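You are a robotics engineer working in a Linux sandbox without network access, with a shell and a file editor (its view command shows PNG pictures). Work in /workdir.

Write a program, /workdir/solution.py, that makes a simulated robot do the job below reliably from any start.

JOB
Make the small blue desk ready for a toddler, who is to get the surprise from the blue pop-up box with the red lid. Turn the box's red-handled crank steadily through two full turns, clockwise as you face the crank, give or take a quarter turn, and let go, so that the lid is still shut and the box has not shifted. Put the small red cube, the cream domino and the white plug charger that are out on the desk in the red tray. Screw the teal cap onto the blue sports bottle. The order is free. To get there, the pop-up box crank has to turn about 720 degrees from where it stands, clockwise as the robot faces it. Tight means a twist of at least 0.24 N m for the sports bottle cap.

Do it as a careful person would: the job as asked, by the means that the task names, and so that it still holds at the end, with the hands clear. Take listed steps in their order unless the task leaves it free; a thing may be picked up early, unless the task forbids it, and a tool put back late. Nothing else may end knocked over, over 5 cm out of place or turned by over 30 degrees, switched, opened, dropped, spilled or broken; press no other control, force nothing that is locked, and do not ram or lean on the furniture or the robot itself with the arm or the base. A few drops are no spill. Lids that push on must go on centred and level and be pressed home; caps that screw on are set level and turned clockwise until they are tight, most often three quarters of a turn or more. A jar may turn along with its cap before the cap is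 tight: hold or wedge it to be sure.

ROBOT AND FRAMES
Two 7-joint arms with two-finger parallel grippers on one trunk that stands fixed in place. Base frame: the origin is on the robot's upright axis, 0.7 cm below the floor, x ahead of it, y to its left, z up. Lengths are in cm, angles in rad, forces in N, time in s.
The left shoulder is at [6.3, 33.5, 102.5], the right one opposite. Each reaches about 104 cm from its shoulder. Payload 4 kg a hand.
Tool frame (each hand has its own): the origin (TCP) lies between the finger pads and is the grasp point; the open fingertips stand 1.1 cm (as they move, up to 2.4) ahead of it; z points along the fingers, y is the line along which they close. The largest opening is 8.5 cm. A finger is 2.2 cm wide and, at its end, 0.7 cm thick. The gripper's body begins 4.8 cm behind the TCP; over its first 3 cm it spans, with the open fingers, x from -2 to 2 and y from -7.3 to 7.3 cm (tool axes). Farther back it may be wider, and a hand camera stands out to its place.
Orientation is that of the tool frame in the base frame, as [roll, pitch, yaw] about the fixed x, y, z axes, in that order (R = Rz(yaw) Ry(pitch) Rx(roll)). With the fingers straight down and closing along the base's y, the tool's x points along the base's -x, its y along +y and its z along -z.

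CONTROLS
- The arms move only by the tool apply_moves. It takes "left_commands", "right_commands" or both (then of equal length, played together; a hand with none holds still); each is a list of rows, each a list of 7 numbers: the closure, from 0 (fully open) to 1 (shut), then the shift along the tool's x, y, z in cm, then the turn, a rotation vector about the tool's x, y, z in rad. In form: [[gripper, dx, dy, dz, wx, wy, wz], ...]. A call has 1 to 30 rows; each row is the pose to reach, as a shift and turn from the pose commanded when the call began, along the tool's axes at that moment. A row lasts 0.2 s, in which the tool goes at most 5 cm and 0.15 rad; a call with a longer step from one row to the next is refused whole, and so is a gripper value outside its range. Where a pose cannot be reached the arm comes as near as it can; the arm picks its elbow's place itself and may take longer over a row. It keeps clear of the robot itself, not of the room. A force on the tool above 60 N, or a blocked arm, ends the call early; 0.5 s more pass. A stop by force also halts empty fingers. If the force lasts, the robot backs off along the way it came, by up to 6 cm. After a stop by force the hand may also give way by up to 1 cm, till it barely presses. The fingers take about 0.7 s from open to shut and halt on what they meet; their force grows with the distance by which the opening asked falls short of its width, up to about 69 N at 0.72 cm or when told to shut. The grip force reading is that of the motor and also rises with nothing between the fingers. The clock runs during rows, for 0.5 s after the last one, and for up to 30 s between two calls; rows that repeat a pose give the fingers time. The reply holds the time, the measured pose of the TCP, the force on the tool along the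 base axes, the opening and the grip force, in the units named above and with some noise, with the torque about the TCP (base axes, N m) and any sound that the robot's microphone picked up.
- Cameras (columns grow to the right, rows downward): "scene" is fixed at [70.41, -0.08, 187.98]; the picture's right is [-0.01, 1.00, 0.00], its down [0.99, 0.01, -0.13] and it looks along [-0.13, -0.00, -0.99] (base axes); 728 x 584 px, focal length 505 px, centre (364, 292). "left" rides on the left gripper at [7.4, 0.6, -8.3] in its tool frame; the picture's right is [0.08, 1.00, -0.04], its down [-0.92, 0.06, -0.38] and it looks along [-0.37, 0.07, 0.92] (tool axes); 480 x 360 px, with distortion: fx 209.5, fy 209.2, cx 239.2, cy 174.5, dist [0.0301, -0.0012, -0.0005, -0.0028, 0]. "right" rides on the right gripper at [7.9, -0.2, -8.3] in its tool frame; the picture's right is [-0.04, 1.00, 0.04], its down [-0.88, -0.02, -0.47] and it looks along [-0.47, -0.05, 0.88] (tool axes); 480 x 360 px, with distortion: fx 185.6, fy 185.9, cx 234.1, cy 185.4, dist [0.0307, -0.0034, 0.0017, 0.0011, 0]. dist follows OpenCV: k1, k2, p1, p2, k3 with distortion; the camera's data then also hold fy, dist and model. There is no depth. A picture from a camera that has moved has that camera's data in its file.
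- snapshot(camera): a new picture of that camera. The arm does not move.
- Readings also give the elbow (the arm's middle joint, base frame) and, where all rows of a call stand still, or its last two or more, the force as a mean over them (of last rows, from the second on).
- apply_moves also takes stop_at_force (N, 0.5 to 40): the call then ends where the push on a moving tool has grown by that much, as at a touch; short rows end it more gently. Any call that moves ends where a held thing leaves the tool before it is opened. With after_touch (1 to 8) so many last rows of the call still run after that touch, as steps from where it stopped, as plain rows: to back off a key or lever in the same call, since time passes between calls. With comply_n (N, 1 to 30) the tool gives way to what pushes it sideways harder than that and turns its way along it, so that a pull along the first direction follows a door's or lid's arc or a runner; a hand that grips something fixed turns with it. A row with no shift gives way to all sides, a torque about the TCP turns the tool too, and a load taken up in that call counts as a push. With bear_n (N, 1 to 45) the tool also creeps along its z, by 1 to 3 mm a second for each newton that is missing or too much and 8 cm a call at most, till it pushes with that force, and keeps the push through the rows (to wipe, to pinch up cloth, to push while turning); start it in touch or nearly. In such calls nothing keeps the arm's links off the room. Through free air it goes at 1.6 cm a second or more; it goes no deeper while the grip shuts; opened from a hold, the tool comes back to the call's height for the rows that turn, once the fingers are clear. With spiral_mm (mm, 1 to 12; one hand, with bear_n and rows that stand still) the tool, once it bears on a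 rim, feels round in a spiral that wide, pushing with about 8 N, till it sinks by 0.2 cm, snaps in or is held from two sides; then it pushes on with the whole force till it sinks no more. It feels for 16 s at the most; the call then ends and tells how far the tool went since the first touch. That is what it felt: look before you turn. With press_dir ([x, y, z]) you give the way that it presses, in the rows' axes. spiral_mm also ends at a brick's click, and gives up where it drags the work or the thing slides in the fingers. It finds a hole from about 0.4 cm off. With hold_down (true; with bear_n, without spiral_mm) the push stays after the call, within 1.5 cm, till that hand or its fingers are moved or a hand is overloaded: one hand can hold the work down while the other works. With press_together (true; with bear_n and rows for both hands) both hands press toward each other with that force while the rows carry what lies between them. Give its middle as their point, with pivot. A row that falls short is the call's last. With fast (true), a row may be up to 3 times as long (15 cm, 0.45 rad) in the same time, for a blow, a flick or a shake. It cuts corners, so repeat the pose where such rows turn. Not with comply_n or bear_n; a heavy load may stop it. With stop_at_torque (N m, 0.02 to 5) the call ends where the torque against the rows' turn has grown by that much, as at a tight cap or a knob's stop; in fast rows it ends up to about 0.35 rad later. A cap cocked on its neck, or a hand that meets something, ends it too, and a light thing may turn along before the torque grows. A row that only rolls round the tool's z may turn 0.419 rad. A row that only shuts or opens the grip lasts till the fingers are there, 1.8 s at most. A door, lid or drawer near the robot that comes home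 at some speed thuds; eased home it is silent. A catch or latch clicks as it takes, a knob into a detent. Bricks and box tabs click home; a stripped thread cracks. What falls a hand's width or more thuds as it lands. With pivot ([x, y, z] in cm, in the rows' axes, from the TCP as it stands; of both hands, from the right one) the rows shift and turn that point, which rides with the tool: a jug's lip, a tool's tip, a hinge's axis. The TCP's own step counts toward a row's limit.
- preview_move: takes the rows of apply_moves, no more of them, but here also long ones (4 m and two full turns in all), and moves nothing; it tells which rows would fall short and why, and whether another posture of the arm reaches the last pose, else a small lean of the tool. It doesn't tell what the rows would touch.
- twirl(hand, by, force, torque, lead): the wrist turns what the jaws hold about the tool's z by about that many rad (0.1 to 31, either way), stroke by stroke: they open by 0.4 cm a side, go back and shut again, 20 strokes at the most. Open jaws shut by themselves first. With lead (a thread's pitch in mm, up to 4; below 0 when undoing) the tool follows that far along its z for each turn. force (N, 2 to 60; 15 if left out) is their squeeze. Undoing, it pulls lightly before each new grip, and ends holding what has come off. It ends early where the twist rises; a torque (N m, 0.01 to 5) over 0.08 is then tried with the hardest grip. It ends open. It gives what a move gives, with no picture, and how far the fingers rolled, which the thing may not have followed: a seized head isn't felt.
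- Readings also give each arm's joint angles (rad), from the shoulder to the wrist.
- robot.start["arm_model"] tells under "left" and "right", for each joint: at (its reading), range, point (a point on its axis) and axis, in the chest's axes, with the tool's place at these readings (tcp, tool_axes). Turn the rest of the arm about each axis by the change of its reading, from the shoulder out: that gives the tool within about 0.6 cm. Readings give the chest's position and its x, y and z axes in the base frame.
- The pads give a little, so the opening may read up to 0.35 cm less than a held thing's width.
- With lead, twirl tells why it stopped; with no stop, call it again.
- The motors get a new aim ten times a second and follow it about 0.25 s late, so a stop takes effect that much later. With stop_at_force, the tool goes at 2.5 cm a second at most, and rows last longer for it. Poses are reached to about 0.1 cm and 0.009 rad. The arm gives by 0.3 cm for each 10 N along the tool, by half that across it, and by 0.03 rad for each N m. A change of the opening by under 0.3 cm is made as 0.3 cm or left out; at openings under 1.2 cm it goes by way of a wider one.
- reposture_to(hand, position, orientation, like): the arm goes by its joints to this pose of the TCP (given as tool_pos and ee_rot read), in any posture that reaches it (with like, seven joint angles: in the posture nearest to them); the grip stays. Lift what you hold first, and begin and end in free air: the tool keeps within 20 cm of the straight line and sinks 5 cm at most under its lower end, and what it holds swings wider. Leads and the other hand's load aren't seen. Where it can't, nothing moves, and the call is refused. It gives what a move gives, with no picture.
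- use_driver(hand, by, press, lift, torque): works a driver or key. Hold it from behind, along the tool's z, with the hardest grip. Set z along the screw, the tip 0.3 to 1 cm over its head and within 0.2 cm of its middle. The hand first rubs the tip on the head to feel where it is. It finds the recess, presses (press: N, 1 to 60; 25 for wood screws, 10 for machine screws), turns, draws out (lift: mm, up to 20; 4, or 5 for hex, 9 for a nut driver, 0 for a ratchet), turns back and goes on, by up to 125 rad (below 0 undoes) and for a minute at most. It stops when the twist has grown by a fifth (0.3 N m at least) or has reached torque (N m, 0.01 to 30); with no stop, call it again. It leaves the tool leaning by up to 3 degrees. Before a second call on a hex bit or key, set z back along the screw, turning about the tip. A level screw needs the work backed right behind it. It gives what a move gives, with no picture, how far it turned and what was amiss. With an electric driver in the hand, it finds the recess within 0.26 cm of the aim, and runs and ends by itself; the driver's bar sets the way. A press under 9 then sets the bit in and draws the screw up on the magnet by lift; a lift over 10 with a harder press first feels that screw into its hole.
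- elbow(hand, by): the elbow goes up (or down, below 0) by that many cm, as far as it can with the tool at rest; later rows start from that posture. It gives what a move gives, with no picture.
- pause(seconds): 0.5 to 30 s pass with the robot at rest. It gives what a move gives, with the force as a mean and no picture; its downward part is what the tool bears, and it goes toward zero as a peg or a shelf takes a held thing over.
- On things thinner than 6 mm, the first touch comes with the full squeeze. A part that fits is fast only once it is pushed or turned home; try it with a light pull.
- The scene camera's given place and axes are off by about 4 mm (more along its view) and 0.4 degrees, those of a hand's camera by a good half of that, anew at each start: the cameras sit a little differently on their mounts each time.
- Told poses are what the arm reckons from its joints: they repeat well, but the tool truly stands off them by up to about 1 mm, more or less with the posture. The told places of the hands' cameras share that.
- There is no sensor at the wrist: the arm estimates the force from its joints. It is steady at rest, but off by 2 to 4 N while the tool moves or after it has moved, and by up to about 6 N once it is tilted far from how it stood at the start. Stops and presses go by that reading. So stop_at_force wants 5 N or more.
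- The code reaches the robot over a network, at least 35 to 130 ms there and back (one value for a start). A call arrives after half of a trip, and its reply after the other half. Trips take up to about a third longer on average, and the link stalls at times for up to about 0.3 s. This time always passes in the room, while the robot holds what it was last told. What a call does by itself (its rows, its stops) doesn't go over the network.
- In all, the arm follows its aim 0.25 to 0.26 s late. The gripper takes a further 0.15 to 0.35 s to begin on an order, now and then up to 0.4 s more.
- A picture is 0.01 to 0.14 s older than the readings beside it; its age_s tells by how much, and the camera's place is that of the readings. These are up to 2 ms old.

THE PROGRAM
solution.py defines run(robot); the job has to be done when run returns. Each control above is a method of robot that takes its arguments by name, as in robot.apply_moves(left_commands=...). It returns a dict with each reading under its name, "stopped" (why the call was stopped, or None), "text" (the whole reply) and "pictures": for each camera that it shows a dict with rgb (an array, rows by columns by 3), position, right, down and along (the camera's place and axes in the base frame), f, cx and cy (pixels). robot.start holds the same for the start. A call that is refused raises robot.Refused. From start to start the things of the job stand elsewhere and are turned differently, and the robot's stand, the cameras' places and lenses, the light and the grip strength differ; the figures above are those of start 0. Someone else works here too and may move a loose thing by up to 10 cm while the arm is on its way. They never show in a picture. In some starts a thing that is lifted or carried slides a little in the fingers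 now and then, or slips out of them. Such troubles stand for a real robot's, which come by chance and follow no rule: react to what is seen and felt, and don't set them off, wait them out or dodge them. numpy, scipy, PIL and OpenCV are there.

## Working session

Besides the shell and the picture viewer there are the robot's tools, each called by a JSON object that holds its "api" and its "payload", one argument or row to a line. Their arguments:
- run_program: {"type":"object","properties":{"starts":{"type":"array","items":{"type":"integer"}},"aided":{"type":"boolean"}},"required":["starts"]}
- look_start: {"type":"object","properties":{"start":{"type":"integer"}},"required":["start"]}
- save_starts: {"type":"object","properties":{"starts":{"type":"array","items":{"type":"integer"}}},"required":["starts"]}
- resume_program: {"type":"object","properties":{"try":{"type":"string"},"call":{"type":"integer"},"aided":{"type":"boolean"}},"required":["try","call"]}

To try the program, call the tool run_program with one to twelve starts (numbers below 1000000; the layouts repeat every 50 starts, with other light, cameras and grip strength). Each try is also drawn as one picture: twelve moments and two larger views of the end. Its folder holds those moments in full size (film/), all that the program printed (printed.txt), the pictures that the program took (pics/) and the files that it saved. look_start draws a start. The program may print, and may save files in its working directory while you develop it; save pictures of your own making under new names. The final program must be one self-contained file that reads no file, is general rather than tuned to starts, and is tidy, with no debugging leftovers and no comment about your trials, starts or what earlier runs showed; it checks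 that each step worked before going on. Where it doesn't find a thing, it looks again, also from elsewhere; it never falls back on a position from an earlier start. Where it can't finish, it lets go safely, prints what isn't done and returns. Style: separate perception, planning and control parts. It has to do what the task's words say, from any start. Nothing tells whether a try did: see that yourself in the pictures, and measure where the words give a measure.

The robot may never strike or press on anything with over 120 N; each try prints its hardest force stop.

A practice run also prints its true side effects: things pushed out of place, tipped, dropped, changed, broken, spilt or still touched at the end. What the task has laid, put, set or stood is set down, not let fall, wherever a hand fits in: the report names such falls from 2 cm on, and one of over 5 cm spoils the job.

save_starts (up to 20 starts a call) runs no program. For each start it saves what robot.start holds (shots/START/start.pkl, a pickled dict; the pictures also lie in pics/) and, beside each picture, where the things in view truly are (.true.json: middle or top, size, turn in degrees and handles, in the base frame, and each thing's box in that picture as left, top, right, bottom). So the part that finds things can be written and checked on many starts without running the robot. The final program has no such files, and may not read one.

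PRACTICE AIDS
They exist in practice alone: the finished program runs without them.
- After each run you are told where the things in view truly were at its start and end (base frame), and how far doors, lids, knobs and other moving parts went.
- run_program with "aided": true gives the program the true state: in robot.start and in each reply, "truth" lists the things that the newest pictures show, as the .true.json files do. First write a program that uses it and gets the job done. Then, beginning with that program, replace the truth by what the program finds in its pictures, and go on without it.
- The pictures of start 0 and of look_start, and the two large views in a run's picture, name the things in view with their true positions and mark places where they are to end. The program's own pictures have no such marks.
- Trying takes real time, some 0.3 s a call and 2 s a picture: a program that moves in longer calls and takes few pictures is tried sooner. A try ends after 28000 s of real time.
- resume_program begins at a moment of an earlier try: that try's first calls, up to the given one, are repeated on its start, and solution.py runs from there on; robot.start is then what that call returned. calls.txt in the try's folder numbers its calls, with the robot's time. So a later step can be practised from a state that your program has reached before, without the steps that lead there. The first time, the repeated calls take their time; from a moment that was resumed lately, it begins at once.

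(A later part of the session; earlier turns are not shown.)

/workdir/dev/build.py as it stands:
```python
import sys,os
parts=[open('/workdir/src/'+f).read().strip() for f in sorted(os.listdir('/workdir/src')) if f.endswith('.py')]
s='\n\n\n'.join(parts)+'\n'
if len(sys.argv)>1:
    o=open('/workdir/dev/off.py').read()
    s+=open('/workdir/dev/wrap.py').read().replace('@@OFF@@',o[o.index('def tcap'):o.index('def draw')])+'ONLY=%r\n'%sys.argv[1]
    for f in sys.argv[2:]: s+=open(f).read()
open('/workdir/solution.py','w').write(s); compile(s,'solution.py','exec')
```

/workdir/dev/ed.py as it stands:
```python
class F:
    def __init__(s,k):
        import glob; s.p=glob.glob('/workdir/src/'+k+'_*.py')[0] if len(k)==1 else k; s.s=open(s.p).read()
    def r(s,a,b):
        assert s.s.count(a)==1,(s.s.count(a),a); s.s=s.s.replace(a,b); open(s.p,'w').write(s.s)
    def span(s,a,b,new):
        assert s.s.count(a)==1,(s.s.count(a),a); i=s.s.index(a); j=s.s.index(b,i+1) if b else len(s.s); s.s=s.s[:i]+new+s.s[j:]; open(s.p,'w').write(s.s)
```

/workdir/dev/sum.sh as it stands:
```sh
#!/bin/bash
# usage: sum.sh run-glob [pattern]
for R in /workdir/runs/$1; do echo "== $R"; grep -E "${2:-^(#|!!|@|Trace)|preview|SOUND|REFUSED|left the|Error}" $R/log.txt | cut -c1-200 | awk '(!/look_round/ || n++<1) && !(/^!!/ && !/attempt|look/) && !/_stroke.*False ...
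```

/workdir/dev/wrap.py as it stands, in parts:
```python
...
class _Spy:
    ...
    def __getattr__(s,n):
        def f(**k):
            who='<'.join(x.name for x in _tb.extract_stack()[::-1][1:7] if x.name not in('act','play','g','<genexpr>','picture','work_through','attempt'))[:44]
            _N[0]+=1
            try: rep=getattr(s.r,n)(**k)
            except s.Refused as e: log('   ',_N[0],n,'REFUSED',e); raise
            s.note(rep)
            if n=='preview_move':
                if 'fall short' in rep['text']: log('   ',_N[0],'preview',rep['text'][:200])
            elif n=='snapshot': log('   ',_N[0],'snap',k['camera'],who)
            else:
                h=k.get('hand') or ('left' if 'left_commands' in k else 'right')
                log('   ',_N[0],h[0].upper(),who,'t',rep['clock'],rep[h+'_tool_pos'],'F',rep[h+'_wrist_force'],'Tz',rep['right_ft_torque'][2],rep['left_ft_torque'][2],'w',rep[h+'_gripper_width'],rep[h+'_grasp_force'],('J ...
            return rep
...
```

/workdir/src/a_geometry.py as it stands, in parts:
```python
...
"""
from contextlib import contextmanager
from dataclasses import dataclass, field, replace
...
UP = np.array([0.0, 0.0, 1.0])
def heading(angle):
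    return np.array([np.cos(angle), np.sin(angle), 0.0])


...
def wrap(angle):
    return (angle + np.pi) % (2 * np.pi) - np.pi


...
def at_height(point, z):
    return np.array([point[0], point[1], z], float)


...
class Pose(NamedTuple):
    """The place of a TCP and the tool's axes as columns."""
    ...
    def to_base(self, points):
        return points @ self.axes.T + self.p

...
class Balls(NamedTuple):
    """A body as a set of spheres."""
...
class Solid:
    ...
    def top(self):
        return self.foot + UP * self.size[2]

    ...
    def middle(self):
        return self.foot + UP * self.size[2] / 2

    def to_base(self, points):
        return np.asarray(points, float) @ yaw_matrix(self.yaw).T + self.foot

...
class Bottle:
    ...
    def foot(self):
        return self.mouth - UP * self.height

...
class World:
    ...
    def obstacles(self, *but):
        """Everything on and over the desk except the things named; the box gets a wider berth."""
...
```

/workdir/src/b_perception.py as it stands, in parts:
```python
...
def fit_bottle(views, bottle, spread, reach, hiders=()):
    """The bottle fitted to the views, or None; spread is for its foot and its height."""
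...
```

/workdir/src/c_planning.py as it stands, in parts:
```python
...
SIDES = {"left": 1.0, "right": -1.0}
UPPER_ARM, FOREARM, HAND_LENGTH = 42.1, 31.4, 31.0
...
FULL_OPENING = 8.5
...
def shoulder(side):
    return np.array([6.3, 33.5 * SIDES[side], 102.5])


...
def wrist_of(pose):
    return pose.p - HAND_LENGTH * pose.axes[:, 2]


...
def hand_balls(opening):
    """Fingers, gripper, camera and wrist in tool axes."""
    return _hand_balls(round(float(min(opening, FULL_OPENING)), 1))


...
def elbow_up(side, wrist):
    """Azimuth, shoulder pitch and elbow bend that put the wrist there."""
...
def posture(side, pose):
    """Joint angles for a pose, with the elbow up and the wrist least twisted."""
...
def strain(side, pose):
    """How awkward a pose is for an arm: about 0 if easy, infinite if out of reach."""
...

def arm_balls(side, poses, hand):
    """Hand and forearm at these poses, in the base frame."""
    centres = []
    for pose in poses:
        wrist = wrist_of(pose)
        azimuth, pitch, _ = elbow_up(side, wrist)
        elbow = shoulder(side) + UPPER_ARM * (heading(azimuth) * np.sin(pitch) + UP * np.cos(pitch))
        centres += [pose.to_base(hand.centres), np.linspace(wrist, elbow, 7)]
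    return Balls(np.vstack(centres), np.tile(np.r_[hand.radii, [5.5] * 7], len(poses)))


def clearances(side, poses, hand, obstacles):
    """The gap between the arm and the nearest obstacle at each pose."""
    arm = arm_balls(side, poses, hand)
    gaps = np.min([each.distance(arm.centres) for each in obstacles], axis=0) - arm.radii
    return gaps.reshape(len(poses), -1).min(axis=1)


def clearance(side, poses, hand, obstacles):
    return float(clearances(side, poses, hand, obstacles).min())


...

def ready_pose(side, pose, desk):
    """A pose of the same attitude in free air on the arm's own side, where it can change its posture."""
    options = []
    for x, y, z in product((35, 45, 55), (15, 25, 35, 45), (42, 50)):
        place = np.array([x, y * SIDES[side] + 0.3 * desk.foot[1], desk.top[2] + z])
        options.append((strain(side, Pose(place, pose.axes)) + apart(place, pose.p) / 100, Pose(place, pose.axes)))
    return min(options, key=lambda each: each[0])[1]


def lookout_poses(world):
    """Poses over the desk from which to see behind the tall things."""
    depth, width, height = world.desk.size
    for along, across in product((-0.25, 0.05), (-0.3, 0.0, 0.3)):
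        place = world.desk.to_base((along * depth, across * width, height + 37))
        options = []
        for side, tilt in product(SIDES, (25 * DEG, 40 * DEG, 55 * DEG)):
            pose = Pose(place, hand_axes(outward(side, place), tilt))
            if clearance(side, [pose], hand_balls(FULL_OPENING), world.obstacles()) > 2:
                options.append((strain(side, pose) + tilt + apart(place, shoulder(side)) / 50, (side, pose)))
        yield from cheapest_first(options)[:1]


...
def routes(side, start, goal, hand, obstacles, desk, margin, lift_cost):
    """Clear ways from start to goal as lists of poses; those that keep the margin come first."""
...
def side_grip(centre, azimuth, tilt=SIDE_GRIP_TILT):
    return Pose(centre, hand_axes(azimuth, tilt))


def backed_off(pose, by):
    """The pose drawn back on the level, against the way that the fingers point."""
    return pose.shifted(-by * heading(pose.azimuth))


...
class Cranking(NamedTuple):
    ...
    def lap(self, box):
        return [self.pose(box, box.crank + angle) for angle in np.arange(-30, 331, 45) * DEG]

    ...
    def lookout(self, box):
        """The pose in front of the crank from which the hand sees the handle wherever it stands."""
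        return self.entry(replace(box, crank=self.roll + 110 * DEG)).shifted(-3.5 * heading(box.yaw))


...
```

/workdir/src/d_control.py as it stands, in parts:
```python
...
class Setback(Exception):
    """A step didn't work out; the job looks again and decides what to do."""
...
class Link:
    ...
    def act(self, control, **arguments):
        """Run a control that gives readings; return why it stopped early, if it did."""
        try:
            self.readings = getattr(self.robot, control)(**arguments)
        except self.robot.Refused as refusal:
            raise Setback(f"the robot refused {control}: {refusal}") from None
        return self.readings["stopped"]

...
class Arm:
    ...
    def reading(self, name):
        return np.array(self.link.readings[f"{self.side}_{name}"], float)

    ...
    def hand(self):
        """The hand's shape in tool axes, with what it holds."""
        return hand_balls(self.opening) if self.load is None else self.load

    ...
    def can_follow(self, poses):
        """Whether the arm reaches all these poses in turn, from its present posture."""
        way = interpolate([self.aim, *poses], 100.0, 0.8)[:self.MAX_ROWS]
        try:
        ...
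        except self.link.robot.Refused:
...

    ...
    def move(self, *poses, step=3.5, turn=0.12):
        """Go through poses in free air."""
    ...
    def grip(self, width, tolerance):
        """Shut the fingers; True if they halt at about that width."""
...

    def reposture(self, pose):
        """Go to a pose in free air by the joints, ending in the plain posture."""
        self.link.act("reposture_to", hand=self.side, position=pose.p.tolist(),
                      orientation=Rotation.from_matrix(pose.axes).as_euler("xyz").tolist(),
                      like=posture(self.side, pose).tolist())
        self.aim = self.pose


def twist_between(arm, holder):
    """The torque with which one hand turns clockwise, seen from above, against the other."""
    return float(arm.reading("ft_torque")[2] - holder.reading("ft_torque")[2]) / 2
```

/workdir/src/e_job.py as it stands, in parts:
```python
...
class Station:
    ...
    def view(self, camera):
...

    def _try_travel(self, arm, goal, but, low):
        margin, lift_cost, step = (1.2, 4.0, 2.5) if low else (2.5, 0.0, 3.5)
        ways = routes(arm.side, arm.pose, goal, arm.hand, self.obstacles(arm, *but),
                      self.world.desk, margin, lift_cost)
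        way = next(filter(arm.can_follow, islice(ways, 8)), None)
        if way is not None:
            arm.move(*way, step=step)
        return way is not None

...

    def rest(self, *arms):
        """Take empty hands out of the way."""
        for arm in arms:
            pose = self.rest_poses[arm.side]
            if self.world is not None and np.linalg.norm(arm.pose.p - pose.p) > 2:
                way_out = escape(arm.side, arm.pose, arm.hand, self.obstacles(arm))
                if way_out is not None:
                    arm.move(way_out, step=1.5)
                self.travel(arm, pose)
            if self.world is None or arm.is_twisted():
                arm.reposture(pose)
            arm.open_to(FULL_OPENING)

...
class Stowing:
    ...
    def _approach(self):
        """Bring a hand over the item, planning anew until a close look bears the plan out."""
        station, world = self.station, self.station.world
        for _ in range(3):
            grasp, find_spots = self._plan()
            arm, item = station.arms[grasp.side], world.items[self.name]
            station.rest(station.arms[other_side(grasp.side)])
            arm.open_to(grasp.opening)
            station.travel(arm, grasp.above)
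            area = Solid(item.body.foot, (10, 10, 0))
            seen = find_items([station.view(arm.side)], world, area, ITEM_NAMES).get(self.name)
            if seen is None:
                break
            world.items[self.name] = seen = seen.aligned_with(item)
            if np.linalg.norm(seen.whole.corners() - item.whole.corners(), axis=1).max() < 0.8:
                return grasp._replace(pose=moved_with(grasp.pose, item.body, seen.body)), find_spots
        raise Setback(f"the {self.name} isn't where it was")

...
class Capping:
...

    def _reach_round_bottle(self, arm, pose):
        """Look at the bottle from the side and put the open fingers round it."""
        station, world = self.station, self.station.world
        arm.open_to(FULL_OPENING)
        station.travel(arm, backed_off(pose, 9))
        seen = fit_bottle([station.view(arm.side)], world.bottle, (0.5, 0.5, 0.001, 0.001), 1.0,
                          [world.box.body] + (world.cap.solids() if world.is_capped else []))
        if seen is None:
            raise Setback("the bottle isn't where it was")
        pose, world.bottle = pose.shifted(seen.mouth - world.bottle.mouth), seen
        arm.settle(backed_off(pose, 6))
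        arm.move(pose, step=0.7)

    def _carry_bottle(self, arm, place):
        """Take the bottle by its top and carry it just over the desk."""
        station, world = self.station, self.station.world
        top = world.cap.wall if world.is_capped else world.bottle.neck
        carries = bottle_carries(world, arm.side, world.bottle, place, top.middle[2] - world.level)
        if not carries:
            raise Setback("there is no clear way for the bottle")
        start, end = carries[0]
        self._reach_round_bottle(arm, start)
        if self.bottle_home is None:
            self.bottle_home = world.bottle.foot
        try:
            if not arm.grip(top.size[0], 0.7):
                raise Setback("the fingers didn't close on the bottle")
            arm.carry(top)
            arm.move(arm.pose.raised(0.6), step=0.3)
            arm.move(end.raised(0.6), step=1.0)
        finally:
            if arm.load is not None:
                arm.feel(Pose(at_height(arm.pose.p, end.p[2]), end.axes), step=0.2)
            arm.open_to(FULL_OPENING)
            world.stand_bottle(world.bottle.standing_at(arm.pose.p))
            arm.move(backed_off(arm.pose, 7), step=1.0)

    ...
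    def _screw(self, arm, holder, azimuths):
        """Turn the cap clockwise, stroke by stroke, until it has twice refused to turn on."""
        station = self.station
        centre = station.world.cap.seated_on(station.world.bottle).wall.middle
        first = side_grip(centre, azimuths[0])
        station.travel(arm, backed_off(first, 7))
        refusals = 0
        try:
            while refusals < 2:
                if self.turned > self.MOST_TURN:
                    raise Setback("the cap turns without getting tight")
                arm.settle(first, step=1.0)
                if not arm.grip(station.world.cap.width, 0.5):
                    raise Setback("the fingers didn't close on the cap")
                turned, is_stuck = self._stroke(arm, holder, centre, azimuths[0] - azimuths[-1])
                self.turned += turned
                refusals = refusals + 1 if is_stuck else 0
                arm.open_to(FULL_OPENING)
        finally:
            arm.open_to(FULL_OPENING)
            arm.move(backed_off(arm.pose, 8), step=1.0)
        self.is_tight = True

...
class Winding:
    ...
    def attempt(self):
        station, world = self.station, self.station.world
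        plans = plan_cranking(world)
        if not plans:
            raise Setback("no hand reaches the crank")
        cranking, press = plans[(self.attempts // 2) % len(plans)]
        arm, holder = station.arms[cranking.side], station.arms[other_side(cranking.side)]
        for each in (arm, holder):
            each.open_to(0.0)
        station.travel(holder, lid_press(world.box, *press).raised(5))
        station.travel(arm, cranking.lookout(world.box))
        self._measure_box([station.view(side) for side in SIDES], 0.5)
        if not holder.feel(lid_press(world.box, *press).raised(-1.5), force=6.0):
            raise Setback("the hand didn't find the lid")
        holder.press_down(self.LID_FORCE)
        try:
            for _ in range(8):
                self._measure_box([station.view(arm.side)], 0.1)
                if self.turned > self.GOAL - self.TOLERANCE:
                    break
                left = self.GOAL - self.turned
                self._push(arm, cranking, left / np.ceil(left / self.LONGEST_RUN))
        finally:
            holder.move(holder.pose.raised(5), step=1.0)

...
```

```bash
cd /workdir && ls runs/017_start0/pics | grep png | sed -n 20,40p | tr '\n' ' '; sed -n 96,108p runs/017_start0/log.txt | cut -c1-220; cat dev/mont.py
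```

```text
078_left.png 089_left.png 098_scene.png 099_left.png 100_right.png 104_right.png 115_scene.png 116_left.png 117_right.png 121_right.png 133_scene.png 134_left.png 135_right.png 139_right.png 149_scene.png 150_left.png 151_right.png 169_scene.png 170_left.png 171_right.png 189_scene.png     84 R move<_try_travel<travel<_reach_round_bottle t 127.3 [74.24, -20.75, 101.93] F [-0.3, 0.1, -2.2] Tz -0.14 0.12 w 8.53 0.1 J 0.5 0.7 0.4 2.1 -3.0 1.0 2.8 E 134 
    85 snap right view<_reach_round_bottle<_carry_bottle
    86 R move<settle<_reach_round_bottle t 128.5 [76.48, -20.18, 101.88] F [1.0, 0.9, -1.2] Tz -0.19 0.11 w 8.53 0.0  
    87 R move<_reach_round_bottle<_carry_bottle t 130.8 [82.35, -19.16, 101.91] F [0.6, 1.4, -2.6] Tz -0.37 0.11 w 8.53 0.2  
# 87 _reach_round_bottle 0.1s bot -0.1 -0.1 -0.6 az 10 tilt 80
    88 R grip<_carry_bottle<_bring_within_reach t 132.7 [82.33, -19.12, 101.94] F [0.3, 1.1, -2.3] Tz -0.23 0.12 w 6.64 66.7  
    89 R open_to<_carry_bottle<_bring_within_reach t 133.9 [82.33, -19.12, 101.94] F [0.3, 0.4, -2.2] Tz -0.18 0.12 w 8.53 0.1  
    90 R move<_carry_bottle<_bring_within_reach t 136.0 [75.43, -20.37, 101.98] F [0.7, 1.1, -1.7] Tz -0.04 0.11 w 8.53 0.0  
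!! 90 _carry_bottle the fingers didn't close on the bottle
!! 90 attempt the fingers didn't close on the bottle
    92 R move<_try_travel<travel<rest t 139.8 [37.97, -28.67, 117.0] F [0.0, 0.3, -2.2] Tz -0.16 0.27 w 8.53 0.1 J 1.3 -0.9 0.5 2.2 -2.4 -1.0 2.6 E 129 
    93 R reposture<rest<run t 146.7 [38.02, -28.7, 117.03] F [1.2, 0.4, -1.5] Tz -0.1 0.28 w 8.53 0.0 J -0.6 -0.5 -0.0 2.2 -0.9 1.1 1.4 E 140 
    94 snap scene view<look_round
import sys,cv2,numpy as np
out=sys.argv[1]; cols=int(sys.argv[2]); sc=float(sys.argv[3])
ims=[]
for f in sys.argv[4:]:
    im=cv2.imread(f); im=cv2.resize(im,None,fx=sc,fy=sc,interpolation=cv2.INTER_CUBIC if sc>1 else cv2.INTER_AREA)
    cv2.putText(im,f.split('/')[-1][:-4],(3,14),0,.45,(0,255,255),1); ims.append(im)
H=max(i.shape[0] for i in ims);W=max(i.shape[1] for i in ims)
ims=[cv2.copyMakeBorder(i,0,H-i.shape[0],0,W-i.shape[1],0) for i in ims]
while len(ims)%cols: ims.append(ims[0]*0)
cv2.imwrite(out,np.vstack([np.hstack(ims[i:i+cols]) for i in range(0,len(ims),cols)]))
```

```bash
cd /workdir && python3 dev/mont.py v/a.png 2 1.5 runs/017_start0/pics/104_right.png runs/017_start0/pics/100_right.png; grep -n "def fit_bottle" -B2 -A75 src/b_perception.py
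```

```text
350-# --- The bottle and its cap --------------------------------------------------
351-
352:def fit_bottle(views, bottle, spread, reach, hiders=()):
353-    """The bottle fitted to the views, or None; spread is for its foot and its height."""
354-    def make(v):
355-        return Bottle(v[:3] + UP * v[3], v[3])
356-
357-    def model(v):
358-        neck, body = make(v).neck, make(v).body
359-        return [neck.corners(), np.vstack([body.corners(), circle(neck.foot, 0.53 * neck.size[0])])]
360-
361-    values, support, _ = fit_outline(views, "cyan", model, [*bottle.foot, bottle.height], spread, reach, hiders)
362-    return make(values) if support > 0.45 else None
363-
364-
365-def find_bottle(views, world, height=None):
366-    """The bottle where it stands on the desk, or None; its height may be known already."""
367-    edge, hiders = world.box.edge, [world.box.body.grown(0.5)]
368-    grid = level_grid(world.desk, world.level, 0.5)
369-    cyan = np.ones(grid.shape[:2], bool)
370-    for share in (0.85, 1.1, 1.35):
371-        agreed, count = coloured(views, "cyan", grid + UP * share * edge, hiders)
372-        cyan &= agreed & (count > 1)
373-    height, doubt = (1.9 * edge, 1.5) if height is None else (height, 0.001)
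374-    for _, patch in patches(cyan, grid, 5)[:2]:
375-        bottle = fit_bottle(views, Bottle(patch.foot + UP * height, height), (2, 2, 0.001, doubt), 1.8, hiders)
376-        if bottle is not None:
377-            return bottle
378-    return None
379-
380-
381-def fit_neck(views, bottle, hiders):
382-    """The bottle with its mouth measured in close views, or None."""
383-    def neck(v):
384-        return Bottle(v[:3], v[3]).neck
385-
386-    def model(v):
387-        shoulder_ring = circle(neck(v).foot, 0.54 * neck(v).size[0])
388-        return [neck(v).corners(), np.vstack([Bottle(v[:3], v[3]).body.corners(), shoulder_ring])]
389-
390-    values, support, _ = fit_outline(views, "cyan", model, [*bottle.mouth, bottle.height],
391-                                     (0.6, 0.6, 0.6, 0.3), 1.0, hiders)
392-    return Bottle(values[:3], values[2] - bottle.foot[2]) if support > 0.45 else None
393-
394-
395-def is_mouth_bare(views, bottle):
396-    """Whether the top of the neck shows the bottle's own colour."""
397-    points = circle(bottle.mouth - UP * 0.6, 0.3 * bottle.neck.size[0])
398-    seen = np.concatenate([view.sample(view.mask("cyan"), view.project(points))[view.sees(points)]
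399-                           for view in views])
400-    return len(seen) == 0 or seen.mean() > 0.5
401-
402-
403-def fit_cap(views, cap, spread, reach, hiders=()):
404-    """The cap fitted to the views, or None; spread is for its foot, width and yaw."""
405-    def make(v):
406-        return Cap(v[:3], *v[3:])
407-
408-    values, support, _ = fit_outline(views, "teal", lambda v: [make(v).wall.corners(), make(v).spout_corners()],
409-                                     [*cap.foot, cap.width, cap.yaw], spread, reach, hiders)
410-    return make(values) if support > 0.4 else None
411-
412-
413-def spout_direction(views, cap):
414-    """The yaw at which the spout's outline lies best on edges in the pictures."""
415-    yaws = np.arange(0, 360, 5) * DEG
416-    scores = np.zeros(len(yaws))
417-    for view in views:
418-        green = np.log(view.rgb[..., 1] + 10)
419-        slopes = [ndimage.gaussian_filter(green, 0.8, order=order) for order in ((0, 1), (1, 0))]
420-        for index, yaw in enumerate(yaws):
421-            hull = cv2.convexHull(view.project(replace(cap, yaw=yaw).spout_corners()).astype(np.float32))[:, 0]
422-            for a, b in zip(hull, np.roll(hull, -1, axis=0)):
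423-                normal = (b - a)[::-1] * (1, -1)
424-                lines = (np.linspace(a, b, 12)
425-                         + np.arange(-1.5, 1.6, 0.75)[:, None, None] * normal / (np.linalg.norm(normal) + 1e-6))
426-                across = sum(view.sample(slope, lines) * part for slope, part in zip(slopes, normal))
427-                scores[index] += np.abs((across * view.sample(view.clear, lines)).mean(axis=1)).max()
```

View /workdir/v/a.png

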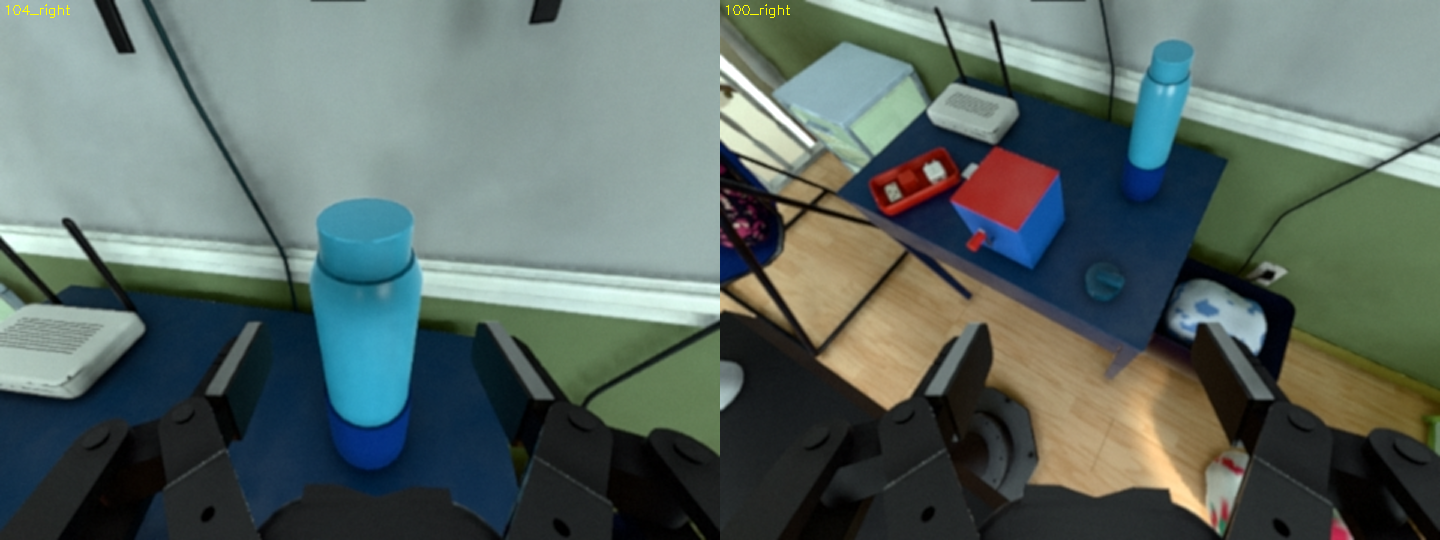

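```bash
cd /workdir && grep -E "^ +(12[4-9]|13[0-9]|16[0-9]|17[0-2]) " runs/017_start0/log.txt | cut -c1-250; dev/sum.sh '017_start[18]' | grep -v "bottle"
```

```text
    124 snap left view<look_round
    125 snap right view<look_round
    126 R open_to t 213.5 [37.98, -28.67, 117.03] F [1.4, 0.4, -2.0] Tz 0.06 0.17 w 0.0 55.4  
    127 L open_to t 215.3 [38.02, 31.2, 117.01] F [-1.3, 0.9, 1.7] Tz 0.07 0.17 w 0.0 55.0  
    129 L move<_try_travel<travel t 218.5 [59.84, -0.53, 98.04] F [-2.3, 1.6, 1.3] Tz -0.3 0.14 w 0.0 55.2 J -2.1 -0.9 -1.9 1.2 -1.0 1.4 0.6 E 128 
    130 preview right hand would fall short: row 2 (row 2: the arm would meet the other arm; short by 7.7 cm and 0.192 rad; another posture of the arm reaches the last pose)
    131 preview right hand would fall short: row 2 (row 2: the arm would meet the other arm; short by 7.7 cm and 0.192 rad; another posture of the arm reaches the last pose)
    133 R move<_try_travel<travel t 222.6 [54.98, -13.16, 126.77] F [-0.5, 1.6, -1.8] Tz -0.44 0.15 w 0.0 55.2 J -0.8 -0.1 -1.0 1.6 -0.4 0.8 0.4 E 144 
    134 reposture_to REFUSED it found no way there; nothing moved
    136 L move<_try_travel<travel<rest t 226.7 [37.95, 31.45, 116.96] F [-2.1, -0.7, -0.2] Tz -0.48 0.32 w 0.0 55.6 J -1.1 -0.4 -0.2 2.1 -1.0 1.3 1.6 E 140 
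    137 L open_to<rest t 229.2 [37.95, 31.43, 116.86] F [-2.3, -1.0, 0.2] Tz -0.49 0.42 w 8.53 0.1  
    139 R move<_try_travel<travel<rest t 231.4 [37.94, -28.62, 116.93] F [-0.6, 1.2, -1.5] Tz -0.24 0.33 w 0.0 55.3 J -0.6 -0.5 0.0 2.2 -0.9 1.1 1.4 E 140 
    160 snap left view<look_round
    161 snap right view<look_round
    162 R open_to t 267.5 [38.06, -28.61, 116.94] F [-0.3, 2.3, -2.1] Tz -0.5 0.15 w 0.0 42.0  
    163 L open_to t 269.8 [37.99, 31.36, 116.88] F [-3.0, 0.3, 0.6] Tz -0.51 0.14 w 0.0 49.2  
    165 L move<_try_travel<travel t 274.6 [60.08, -0.18, 98.11] F [-0.6, -0.2, 1.4] Tz -0.34 0.16 w 0.0 49.0 J 0.1 0.8 -0.8 1.1 0.4 1.2 0.3 E 132 
    167 R move<_try_travel<travel t 282.7 [40.33, -0.79, 89.11] F [2.0, -0.2, -0.3] Tz 0.08 0.41 w 0.0 41.8 J 1.2 1.0 -0.3 1.8 1.4 1.6 -1.9 E 126 
    168 snap left view
    169 snap right view
    170 L feel t 285.9 [60.04, -0.23, 93.57] F [0.6, 0.3, 3.9] Tz 0.12 0.04 w 0.0 59.0  STOP in row 12 (left hand): F by as muc
    171 L press_down t 288.0 [60.07, -0.28, 93.54] F [-1.2, 2.9, 17.8] Tz 0.11 0.01 w 0.0 58.1  
    172 snap right view
== /workdir/runs/017_start1
# 5 look_round lev -0.2|lid 0.1 -0.3 -0.1|hdl 0.2 -0.1 -0.2 0.2|bot 0.1 -0.1 -0.3|cap -0.2 -0.1 4|tray -0.2 -0.2 0.7 0.5|cub 0.0 -0.1 0.2 -1|dom -0.0 -0.1 0.1 0|cha -0.2 -0.0 0.1 0
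# 11 _follow dom -0.1 -0.1 0.1 0
# 16 _touch_desk lev -0.0
# 17 _pick domino left az 52 tilt 0 w 4.44 of 6.6
# 21 _find_tray -0.1 -0.1
# 26 _set_down dom -0.2 -0.1 0.1 0 [70.1, 37.5, 67.6] y118.0 t0 z67.2
# 39 _follow cha -0.1 -0.0 0.0 0
# 42 _pick charger left az -25 tilt 0 w 3.32 of 5.4
# 46 _find_tray 0.1 -0.2
# 49 _set_down cha 0.0 -0.2 0.0 0 [60.9, 32.6, 68.4] y118.0 t0 z67.2
# 64 _follow cub -0.1 -0.2 0.2 0
# 67 _pick cube left az 28 tilt 14 w 2.76 of 5.0
# 71 _find_tray -0.2 -0.1
# 74 _set_down cub -0.2 -0.1 0.2 0 [66.1, 35.4, 68.6] y119.0 t0 z67.2
# 136 _measure_box turned -6 hdl 0.2 0.3 -0.0 0.3 crank 0.0 lid [60.7, 18.6, 79.3] now 0.0
# 139 _measure_box turned -8 hdl 0.3 0.3 -0.0 0.4 crank -0.0 lid [60.8, 18.6, 79.3] now -0.0
# 146 _measure_box turned 238 hdl 0.1 -0.3 0.1 0.3 crank 239.1 lid [60.8, 18.6, 79.3] now -0.0
# 155 _measure_box turned 482 hdl 0.1 0.1 -0.1 0.3 crank 475.2 lid [60.8, 18.6, 79.3] now -0.0
@ 159 pop-up box frog moved [0.2 0.  0. ] tilt None
@ 159 pop-up box moved [0.2 0.  0. ] tilt 0
# 162 _measure_box turned 716 hdl 0.1 0.1 -0.1 0.4 crank 719.7 lid [60.8, 18.6, 79.3] now -0.0
== /workdir/runs/017_start8
# 5 look_round lev 0.1|lid 0.1 -0.2 -0.0|hdl 0.4 -0.2 -0.0 0.3|bot 0.6 -0.2 -0.4|cap -0.1 0.1 0|tray -0.1 -0.0 0.2 -0.3|cub -0.0 -0.1 0.1 -2|dom -0.1 -0.1 -0.0 0|cha -0.0 -0.2 -0.0 -1
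# 11 _follow dom -0.1 0.1 -0.0 0
# 16 _touch_desk lev -0.1
# 17 _pick domino left az -24 tilt 15 w 5.12 of 7.1
# 21 _find_tray -0.0 0.1
# 25 _set_down dom -0.2 0.2 -0.0 -1 [72.5, -5.6, 77.4] y-118.0 t0 z77.0
@ 37 plug charger moved [ 2.1 -9.7  0. ] tilt 0
!! 38 attempt the charger isn't where it was
# 50 _follow cha 0.0 -0.0 -0.0 0
# 53 _pick charger right az 103 tilt 29 w 3.84 of 5.9
# 57 _find_tray -0.1 0.0
# 60 _set_down cha -0.1 -0.1 -0.0 -1 [82.8, -11.0, 78.3] y47.0 t0 z77.0
# 73 _follow cub -0.1 0.1 0.2 0
# 77 _pick cube left az -84 tilt 30 w 3.21 of 5.4
# 81 _find_tray -0.1 -0.0
# 84 _set_down cub -0.2 0.2 0.2 0 [77.6, -8.5, 78.6] y61.0 t0 z77.0
# 144 _measure_box turned -1 hdl 0.0 -0.1 -0.1 0.3 crank 0.0 lid [58.6, -19.4, 90.8] now 0.0
# 147 _measure_box turned -1 hdl 0.0 -0.1 -0.1 0.2 crank 0.0 lid [58.6, -19.4, 90.8] now -0.0
# 154 _measure_box turned 233 hdl 0.0 -0.2 -0.3 0.0 crank 241.5 lid [58.6, -19.3, 90.8] now -0.0
# 161 _measure_box turned 484 hdl -0.1 0.0 0.0 0.1 crank 485.3 lid [58.6, -19.3, 90.8] now -0.0
# 169 _measure_box turned 721 hdl -0.1 -0.1 -0.0 -0.0 crank 723.5 lid [58.6, -19.3, 90.8] now -0.0
```

```bash
cd /workdir && python3 - <<'E'
exec(open('/workdir/dev/ed.py').read())
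e=F('e')
e.span("    def _try_travel(","    def rest(",'''    def _try_travel(self, arm, goal, but, low=False, then=()):
        margin, lift_cost, step = (1.2, 4.0, 2.5) if low else (2.5, 0.0, 3.5)
        ways = routes(arm.side, arm.pose, goal, arm.hand, self.obstacles(arm, *but),
                      self.world.desk, margin, lift_cost)
        way = next((way for way in islice(ways, 8) if arm.can_follow([*way, *then])), None)
        if way is not None:
            arm.move(*way, step=step)
            arm.raise_elbow()
        return way is not None

    def is_resting(self, arm):
        return np.linalg.norm(arm.pose.p - self.rest_poses[arm.side].p) < 2

    def travel(self, arm, goal, *but, low=False, then=()):
        """Take a hand to goal, clear of everything but the things named, so that it can go on through then.

        With low, a load is kept near the desk. An empty hand takes a fitting posture high over
        the desk's front when it leaves its rest, and again if it can't get there otherwise.
        """
        ready = ready_pose(arm.side, goal, self.world.desk, self.obstacles(arm))
        if self.is_resting(arm):
            arm.reposture(ready)
        if self._try_travel(arm, goal, but, low, then):
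            return
        out = ready_pose(arm.side, arm.pose, self.world.desk, self.obstacles(arm))
        if arm.load is None and self._try_travel(arm, out, but):
            arm.reposture(ready)
            if self._try_travel(arm, goal, but, low, then):
                return
        raise Setback(f"there is no clear way for the {arm.side} hand")

''')
e.r("if self.world is not None and np.linalg.norm(arm.pose.p - pose.p) > 2:","if self.world is not None and not self.is_resting(arm):")
e.r("station.travel(arm, backed_off(pose, 9))\n        seen = fit_bottle([station.view(arm.side)], world.bottle, (0.5, 0.5, 0.001, 0.001), 1.0,\n",
"station.travel(arm, backed_off(pose, 9), then=[pose, *then])\n        doubt = 0.001 if world.is_capped else 0.5\n        seen = fit_bottle([station.view(arm.side)], world.bottle, (0.5, 0.5, 0.001, doubt), 1.0,\n")
e.r("def _reach_round_bottle(self, arm, pose):","def _reach_round_bottle(self, arm, pose, *then):")
e.r("self._reach_round_bottle(arm, start)\n","self._reach_round_bottle(arm, start, end)\n        end = Pose(at_height(end.p, arm.pose.p[2]), end.axes)\n")
e.r("top.middle[2] - world.level)","top.top[2] - 1.0 - world.level)")
e.r("if not arm.grip(top.size[0], 0.7):","if not arm.grip(top.size[0], 1.2):")
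e.r("station.travel(arm, backed_off(first, 7))","station.travel(arm, backed_off(first, 7), then=[first, side_grip(centre, azimuths[-1])])")
e.r("station.travel(arm, cranking.lookout(world.box))","station.travel(arm, cranking.lookout(world.box), then=cranking.lap(world.box))")
e.r("            station.travel(arm, grasp.above)\n            area","            station.travel(arm, grasp.above, then=[grasp.pose])\n            area")
e.r("        station.travel(arm, grasp.above)\n        seen = fit_cap","        station.travel(arm, grasp.above, then=[grasp.pose])\n        seen = fit_cap")
c=F('c')
c.span("def ready_pose(","def lookout_poses",'''def ready_pose(side, pose, desk, obstacles):
    """A pose of the same attitude in free air on the arm's own side, where it can change its posture."""
    options = []
    for x, y, z in product((35, 45, 55, 62), (15, 25, 35, 45), (42, 50)):
        ready = Pose(np.array([x, y * SIDES[side] + 0.3 * desk.foot[1], desk.top[2] + z]), pose.axes)
        change = np.abs(posture(side, ready) - posture(side, pose)).max()
        gap = clearance(side, [ready], hand_balls(FULL_OPENING), obstacles)
        options.append((strain(side, ready) + change + 0.2 * max(0, 15 - gap), ready))
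    return min(options, key=lambda each: each[0])[1]


''')
c.span("def arm_balls(","def clearances",'''def elbow_of(side, pose):
    azimuth, pitch, _ = elbow_up(side, wrist_of(pose))
    return shoulder(side) + UPPER_ARM * (heading(azimuth) * np.sin(pitch) + UP * np.cos(pitch))


def arm_balls(side, poses, hand):
    """Hand and forearm at these poses, in the base frame."""
    centres = []
    for pose in poses:
        centres += [pose.to_base(hand.centres), np.linspace(wrist_of(pose), elbow_of(side, pose), 7)]
    return Balls(np.vstack(centres), np.tile(np.r_[hand.radii, [5.5] * 7], len(poses)))


''')
d=F('d')
d.span("    def reposture(","def twist_between",'''    def raise_elbow(self):
        """Bring a sunken elbow back up, where the plans expect it."""
        if np.linalg.norm(self.reading("elbow") - elbow_of(self.side, self.pose)) > 9:
            with suppress(Setback):
                self.link.act("elbow", hand=self.side, by=30)
            self.aim = self.pose

    def reposture(self, pose):
        """Go to a pose in free air by the joints, ending in the plain posture, if there is a way."""
        with suppress(Setback):
            self.link.act("reposture_to", hand=self.side, position=pose.p.tolist(),
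                          orientation=Rotation.from_matrix(pose.axes).as_euler("xyz").tolist(),
                          like=posture(self.side, pose).tolist())
        self.aim = self.pose


''')
a=F('a'); a.r("import contextmanager","import contextmanager, suppress")
w=F('/workdir/dev/wrap.py'); w.r("if 'travel' in who or 'repos' in who","if 'travel' in who or 'repos' in who or 'elbow' in who")
E
python3 - <<'E'
import pickle
s=pickle.load(open('/workdir/shots/0/start.pkl','rb'))
m=s['arm_model']['right']
print(type(m), m.keys() if isinstance(m,dict) else len(m))
for j in m.get('joints',[]): print(j['range'])
E
python3 dev/build.py cw
```

```text
<class 'dict'> dict_keys(['at', 'range', 'point', 'axis', 'slides', 'tcp', 'tool_axes'])
```

{"api": "run_program", "payload": {
  "starts": [0,1,8],
  "aided": true
}}

```text
start 0: the program ran to its end; ended at 434 s after 160 calls; force stops 0; side effects: none; picture: runs/018_start0/film.png
truly, at the start (base frame, cm): pop-up box crank middle [50.6, -0.9, 86.8], turned to 0.0 degrees (shut 0.0, open 360.0); cube block middle [69.3, 8.8, 78.2], turned -135.0 degrees; domino tray middle [59.9, 28.9, 77.9], turned -28.0 degrees; domino middle [67.8, 36.6, 77.0], turned 175.0 degrees; domino tray top [59.9, 28.9, 77.0], turned -28.0 degrees; plug charger middle [57.6, 41.5, 77.9], turned -42.0 degrees; sports bottle middle [82.4, -19.0, 90.2], turned -172.0 degrees; pop-up box lid middle [60.2, -0.7, 90.7], turned to 0.5 degrees (shut 0.0, open 115.0); pop-up box middle [60.2, -0.9, 83.5], turned 180.0 degrees; sports bottle cap middle [57.0, -22.4, 79.4], turned -90.0 degrees
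truly, at the end (base frame, cm): pop-up box crank middle [50.7, -1.2, 86.8], turned to 726.1 degrees (shut 0.0, open 360.0); cube block middle [69.3, 8.8, 78.2], turned -135.0 degrees; domino tray middle [59.9, 28.9, 77.9], turned -28.0 degrees; domino middle [67.8, 36.6, 77.0], turned 175.0 degrees; domino tray top [59.9, 28.9, 77.0], turned -28.0 degrees; plug charger middle [57.6, 41.5, 77.9], turned -42.0 degrees; sports bottle middle [80.0, -18.1, 90.2], turned -172.0 degrees; sports bottle cap middle [57.0, -22.4, 79.4], turned -90.0 degrees; pop-up box lid middle [60.3, -0.7, 90.7], turned to 0.1 degrees (shut 0.0, open 115.0)
truly, parts that move: pop-up box crank turns from 0 (shut) to 360 (open) degrees: 0 at the start, 0 to 726.1 on the way, 726.1 at the end; pop-up box lid turns from 0 (shut) to 115 (open) degrees: 0.5 at the start, 0 to 0.5 on the way, 0.1 at the end; small desk drawer slides from 0 (shut) to 318 (open) mm: 0 at the start, 0 to 0 on the way, 0 at the end; pop-up box frog slides from 0 (shut) to 106 (open) mm: 1.2 at the start, 1.1 to 1.2 on the way, 1.2 at the end
Setback in screwing the cap onto the bottle: the hand can't take the cap.
Setback in screwing the cap onto the bottle: the hand can't take the cap.
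Setback in screwing the cap onto the bottle: the hand can't take the cap.
Setback in screwing the cap onto the bottle: the hand can't take the cap.
Setback in screwing the cap onto the bottle: the hand can't take the cap.
Setback in screwing the cap onto the bottle: the hand can't take the cap.
Not done: putting the domino in the tray; putting the charger in the tray; putting the cube in the tray; screwing the cap onto the bottle.

start 1: the program ran to its end; ended at 453 s after 160 calls; force stops 0; side effects: none; picture: runs/018_start1/film.png
truly, at the start (base frame, cm): pop-up box crank middle [52.3, 17.8, 75.9], turned to 0.0 degrees (shut 0.0, open 360.0); cube block middle [81.6, 26.9, 68.3], turned 119.0 degrees; domino tray middle [64.8, 34.7, 68.0], turned -152.0 degrees; domino middle [60.0, 55.8, 67.2], turned 143.0 degrees; domino tray top [64.8, 34.7, 67.2], turned -152.0 degrees; plug charger middle [52.8, 52.9, 68.0], turned -26.0 degrees; sports bottle middle [85.1, 4.9, 78.9], turned 47.0 degrees; pop-up box lid middle [60.7, 18.6, 79.4], turned to 0.5 degrees (shut 0.0, open 115.0); sports bottle cap middle [59.3, -0.7, 69.4], turned -86.0 degrees; pop-up box middle [60.7, 18.4, 73.0], turned -176.0 degrees
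truly, at the end (base frame, cm): pop-up box crank middle [52.5, 17.4, 75.9], turned to 729.8 degrees (shut 0.0, open 360.0); cube block middle [81.6, 26.9, 68.3], turned 119.0 degrees; domino tray middle [64.8, 34.7, 68.0], turned -152.0 degrees; domino middle [60.0, 55.8, 67.2], turned 143.0 degrees; domino tray top [64.8, 34.7, 67.2], turned -152.0 degrees; plug charger middle [52.8, 52.9, 68.0], turned -26.0 degrees; sports bottle middle [83.1, 7.0, 78.9], turned 48.0 degrees
truly, parts that move: pop-up box crank turns from 0 (shut) to 360 (open) degrees: 0 at the start, 0 to 729.8 on the way, 729.8 at the end; pop-up box lid turns from 0 (shut) to 115 (open) degrees: 0.5 at the start, 0 to 0.5 on the way, 0 at the end; small desk drawer slides from 0 (shut) to 281 (open) mm: 0 at the start, 0 to 0 on the way, 0 at the end; pop-up box frog slides from 0 (shut) to 94 (open) mm: 1 at the start, 1 to 1 on the way, 1 at the end
Setback in screwing the cap onto the bottle: the hand can't take the cap.
Setback in screwing the cap onto the bottle: the hand can't take the cap.
Setback in screwing the cap onto the bottle: the hand can't take the cap.
Setback in screwing the cap onto the bottle: the hand can't take the cap.
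Setback in screwing the cap onto the bottle: the hand can't take the cap.
Setback in screwing the cap onto the bottle: the hand can't take the cap.
Not done: putting the domino in the tray; putting the charger in the tray; putting the cube in the tray; screwing the cap onto the bottle.

start 8: the program ran to its end; ended at 436 s after 167 calls; force stops 0; side effects: sports bottle was pushed out of place; picture: runs/018_start8/film.png
truly, at the start (base frame, cm): pop-up box crank middle [48.9, -19.7, 86.9], turned to 0.0 degrees (shut 0.0, open 360.0); cube block middle [61.8, -3.6, 78.2], turned 5.0 degrees; domino tray middle [78.2, -8.7, 77.9], turned 151.0 degrees; domino middle [66.3, 18.1, 77.0], turned -115.0 degrees; domino tray top [78.2, -8.7, 77.0], turned 151.0 degrees; plug charger middle [58.2, 18.7, 77.9], turned 104.0 degrees; sports bottle middle [87.5, -45.0, 90.3], turned -44.0 degrees; pop-up box lid middle [58.6, -19.4, 90.9], turned to 0.5 degrees (shut 0.0, open 115.0); pop-up box middle [58.6, -19.6, 83.5], turned -179.0 degrees
truly, at the end (base frame, cm): pop-up box crank middle [49.0, -19.5, 86.9], turned to 716.3 degrees (shut 0.0, open 360.0); cube block middle [61.8, -3.6, 78.2], turned 5.0 degrees; domino tray middle [78.2, -8.7, 77.9], turned 151.0 degrees; domino middle [66.3, 18.1, 77.0], turned -115.0 degrees; domino tray top [78.2, -8.7, 77.0], turned 151.0 degrees; plug charger middle [58.2, 18.7, 77.9], turned 104.0 degrees; sports bottle middle [75.1, -32.6, 90.3], turned -43.0 degrees; pop-up box lid middle [58.6, -19.3, 90.8], turned to 0.0 degrees (shut 0.0, open 115.0); sports bottle cap middle [55.6, -41.3, 79.5], turned -89.0 degrees; pop-up box middle [58.6, -19.5, 83.5], turned -179.0 degrees
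truly, parts that move: pop-up box crank turns from 0 (shut) to 360 (open) degrees: 0 at the start, 0 to 716.3 on the way, 716.3 at the end; pop-up box lid turns from 0 (shut) to 115 (open) degrees: 0.5 at the start, 0 to 0.5 on the way, 0 at the end; small desk drawer slides from 0 (shut) to 321 (open) mm: 0 at the start, 0 to 0 on the way, 0 at the end; pop-up box frog slides from 0 (shut) to 107 (open) mm: 1.1 at the start, 1.1 to 1.1 on the way, 1.1 at the end
Setback in screwing the cap onto the bottle: the hand can't take the cap.
Setback in screwing the cap onto the bottle: the hand can't take the cap.
Setback in screwing the cap onto the bottle: the hand can't take the cap.
Setback in screwing the cap onto the bottle: the hand can't take the cap.
Setback in screwing the cap onto the bottle: the hand can't take the cap.
Setback in screwing the cap onto the bottle: the hand can't take the cap.
Not done: putting the domino in the tray; putting the charger in the tray; putting the cube in the tray; screwing the cap onto the bottle.
```

```bash
cd /workdir && dev/sum.sh '018*' | grep -v measure_box
```

```text
== /workdir/runs/018_start0
# 5 look_round lev -0.2|lid 0.4 -0.2 -0.0|hdl 0.5 0.1 -0.2 -0.0|bot 0.8 -0.1 -0.6|cap -0.0 -0.1 0|tray 0.0 0.1 1.0 -0.6|cub 0.3 0.2 0.2 -7|dom 0.4 0.4 0.1 0|cha 0.1 0.3 0.1 -1
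# 11 _reach_round_bottle bot 0.4 -0.0 -0.3 az 10 tilt 80
# 17 _carry_bottle cap [57.0, -22.4, 79.4] y-90.0 t0 z76.6 bot [79.7, -18.2, 90.2] y-174.0 t0 z76.6
# 23 _reach_round_bottle bot 0.3 -0.1 -0.2 az -59 tilt 76
!! 26 attempt the hand can't take the cap
# 41 _reach_round_bottle bot 0.3 -0.0 -0.1 az -59 tilt 76
!! 44 attempt the hand can't take the cap
# 57 _reach_round_bottle bot 0.3 -0.1 -0.1 az -58 tilt 76
!! 60 attempt the hand can't take the cap
# 119 _reach_round_bottle bot 0.3 -0.0 -0.2 az -58 tilt 76
!! 122 attempt the hand can't take the cap
# 135 _reach_round_bottle bot 0.2 -0.1 -0.1 az -58 tilt 76
!! 138 attempt the hand can't take the cap
# 151 _reach_round_bottle bot 0.3 -0.1 -0.1 az -58 tilt 76
!! 154 attempt the hand can't take the cap
== /workdir/runs/018_start1
# 5 look_round lev -0.2|lid 0.1 -0.3 -0.1|hdl 0.2 -0.1 -0.2 0.2|bot 0.1 -0.1 -0.3|cap -0.2 -0.1 4|tray -0.2 -0.2 0.7 0.5|cub 0.0 -0.1 0.2 -1|dom -0.0 -0.1 0.1 0|cha -0.2 -0.0 0.1 0
# 11 _reach_round_bottle bot 0.3 0.0 -0.3 az 25 tilt 80
# 17 _carry_bottle cap [59.3, -0.7, 69.4] y-86.0 t0 z66.9 bot [82.9, 7.0, 78.9] y47.0 t0 z66.9
# 25 _reach_round_bottle bot 0.2 -0.2 -0.3 az -43 tilt 76
!! 28 attempt the hand can't take the cap
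# 43 _reach_round_bottle bot 0.2 -0.2 -0.3 az -43 tilt 76
!! 46 attempt the hand can't take the cap
# 58 _reach_round_bottle bot 0.1 -0.1 -0.2 az -43 tilt 76
!! 61 attempt the hand can't take the cap
@ 81 pop-up box frog moved [0.2 0.  0. ] tilt None
@ 81 pop-up box moved [0.2 0.  0. ] tilt 0
@ 88 pop-up box lid moved [ 0.2  0.  -0.1] tilt None
# 121 _reach_round_bottle bot 0.1 -0.2 -0.3 az -43 tilt 76
!! 124 attempt the hand can't take the cap
# 136 _reach_round_bottle bot 0.1 -0.1 -0.2 az -43 tilt 76
!! 139 attempt the hand can't take the cap
# 151 _reach_round_bottle bot 0.1 -0.2 -0.3 az -43 tilt 76
!! 154 attempt the hand can't take the cap
== /workdir/runs/018_start8
# 5 look_round lev 0.1|lid 0.1 -0.2 -0.0|hdl 0.4 -0.2 -0.1 0.3|bot 0.6 -0.2 -0.4|cap -0.1 0.0 0|tray -0.2 -0.0 0.3 -0.3|cub -0.1 -0.1 0.1 -3|dom -0.1 -0.0 -0.0 0|cha -0.0 -0.1 -0.0 0
# 11 _reach_round_bottle bot 0.2 -0.1 -0.3 az -8 tilt 80
@ 16 sports bottle moved [-0.1 -0.2  0. ] tilt 0
# 17 _carry_bottle cap [55.6, -41.3, 79.5] y-89.0 t0 z76.6 bot [75.1, -32.6, 90.3] y-44.0 t0 z76.6
# 23 _reach_round_bottle bot 0.0 0.2 -0.3 az -67 tilt 76
!! 26 attempt the hand can't take the cap
# 42 _reach_round_bottle bot 0.0 0.2 -0.3 az -67 tilt 76
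!! 45 attempt the hand can't take the cap
# 59 _reach_round_bottle bot 0.1 0.2 -0.3 az -67 tilt 76
!! 62 attempt the hand can't take the cap
# 126 _reach_round_bottle bot -0.0 0.2 -0.4 az -67 tilt 76
!! 129 attempt the hand can't take the cap
# 143 _reach_round_bottle bot 0.1 0.2 -0.4 az -67 tilt 76
!! 146 attempt the hand can't take the cap
# 158 _reach_round_bottle bot -0.0 0.1 -0.4 az -67 tilt 76
!! 161 attempt the hand can't take the cap
```

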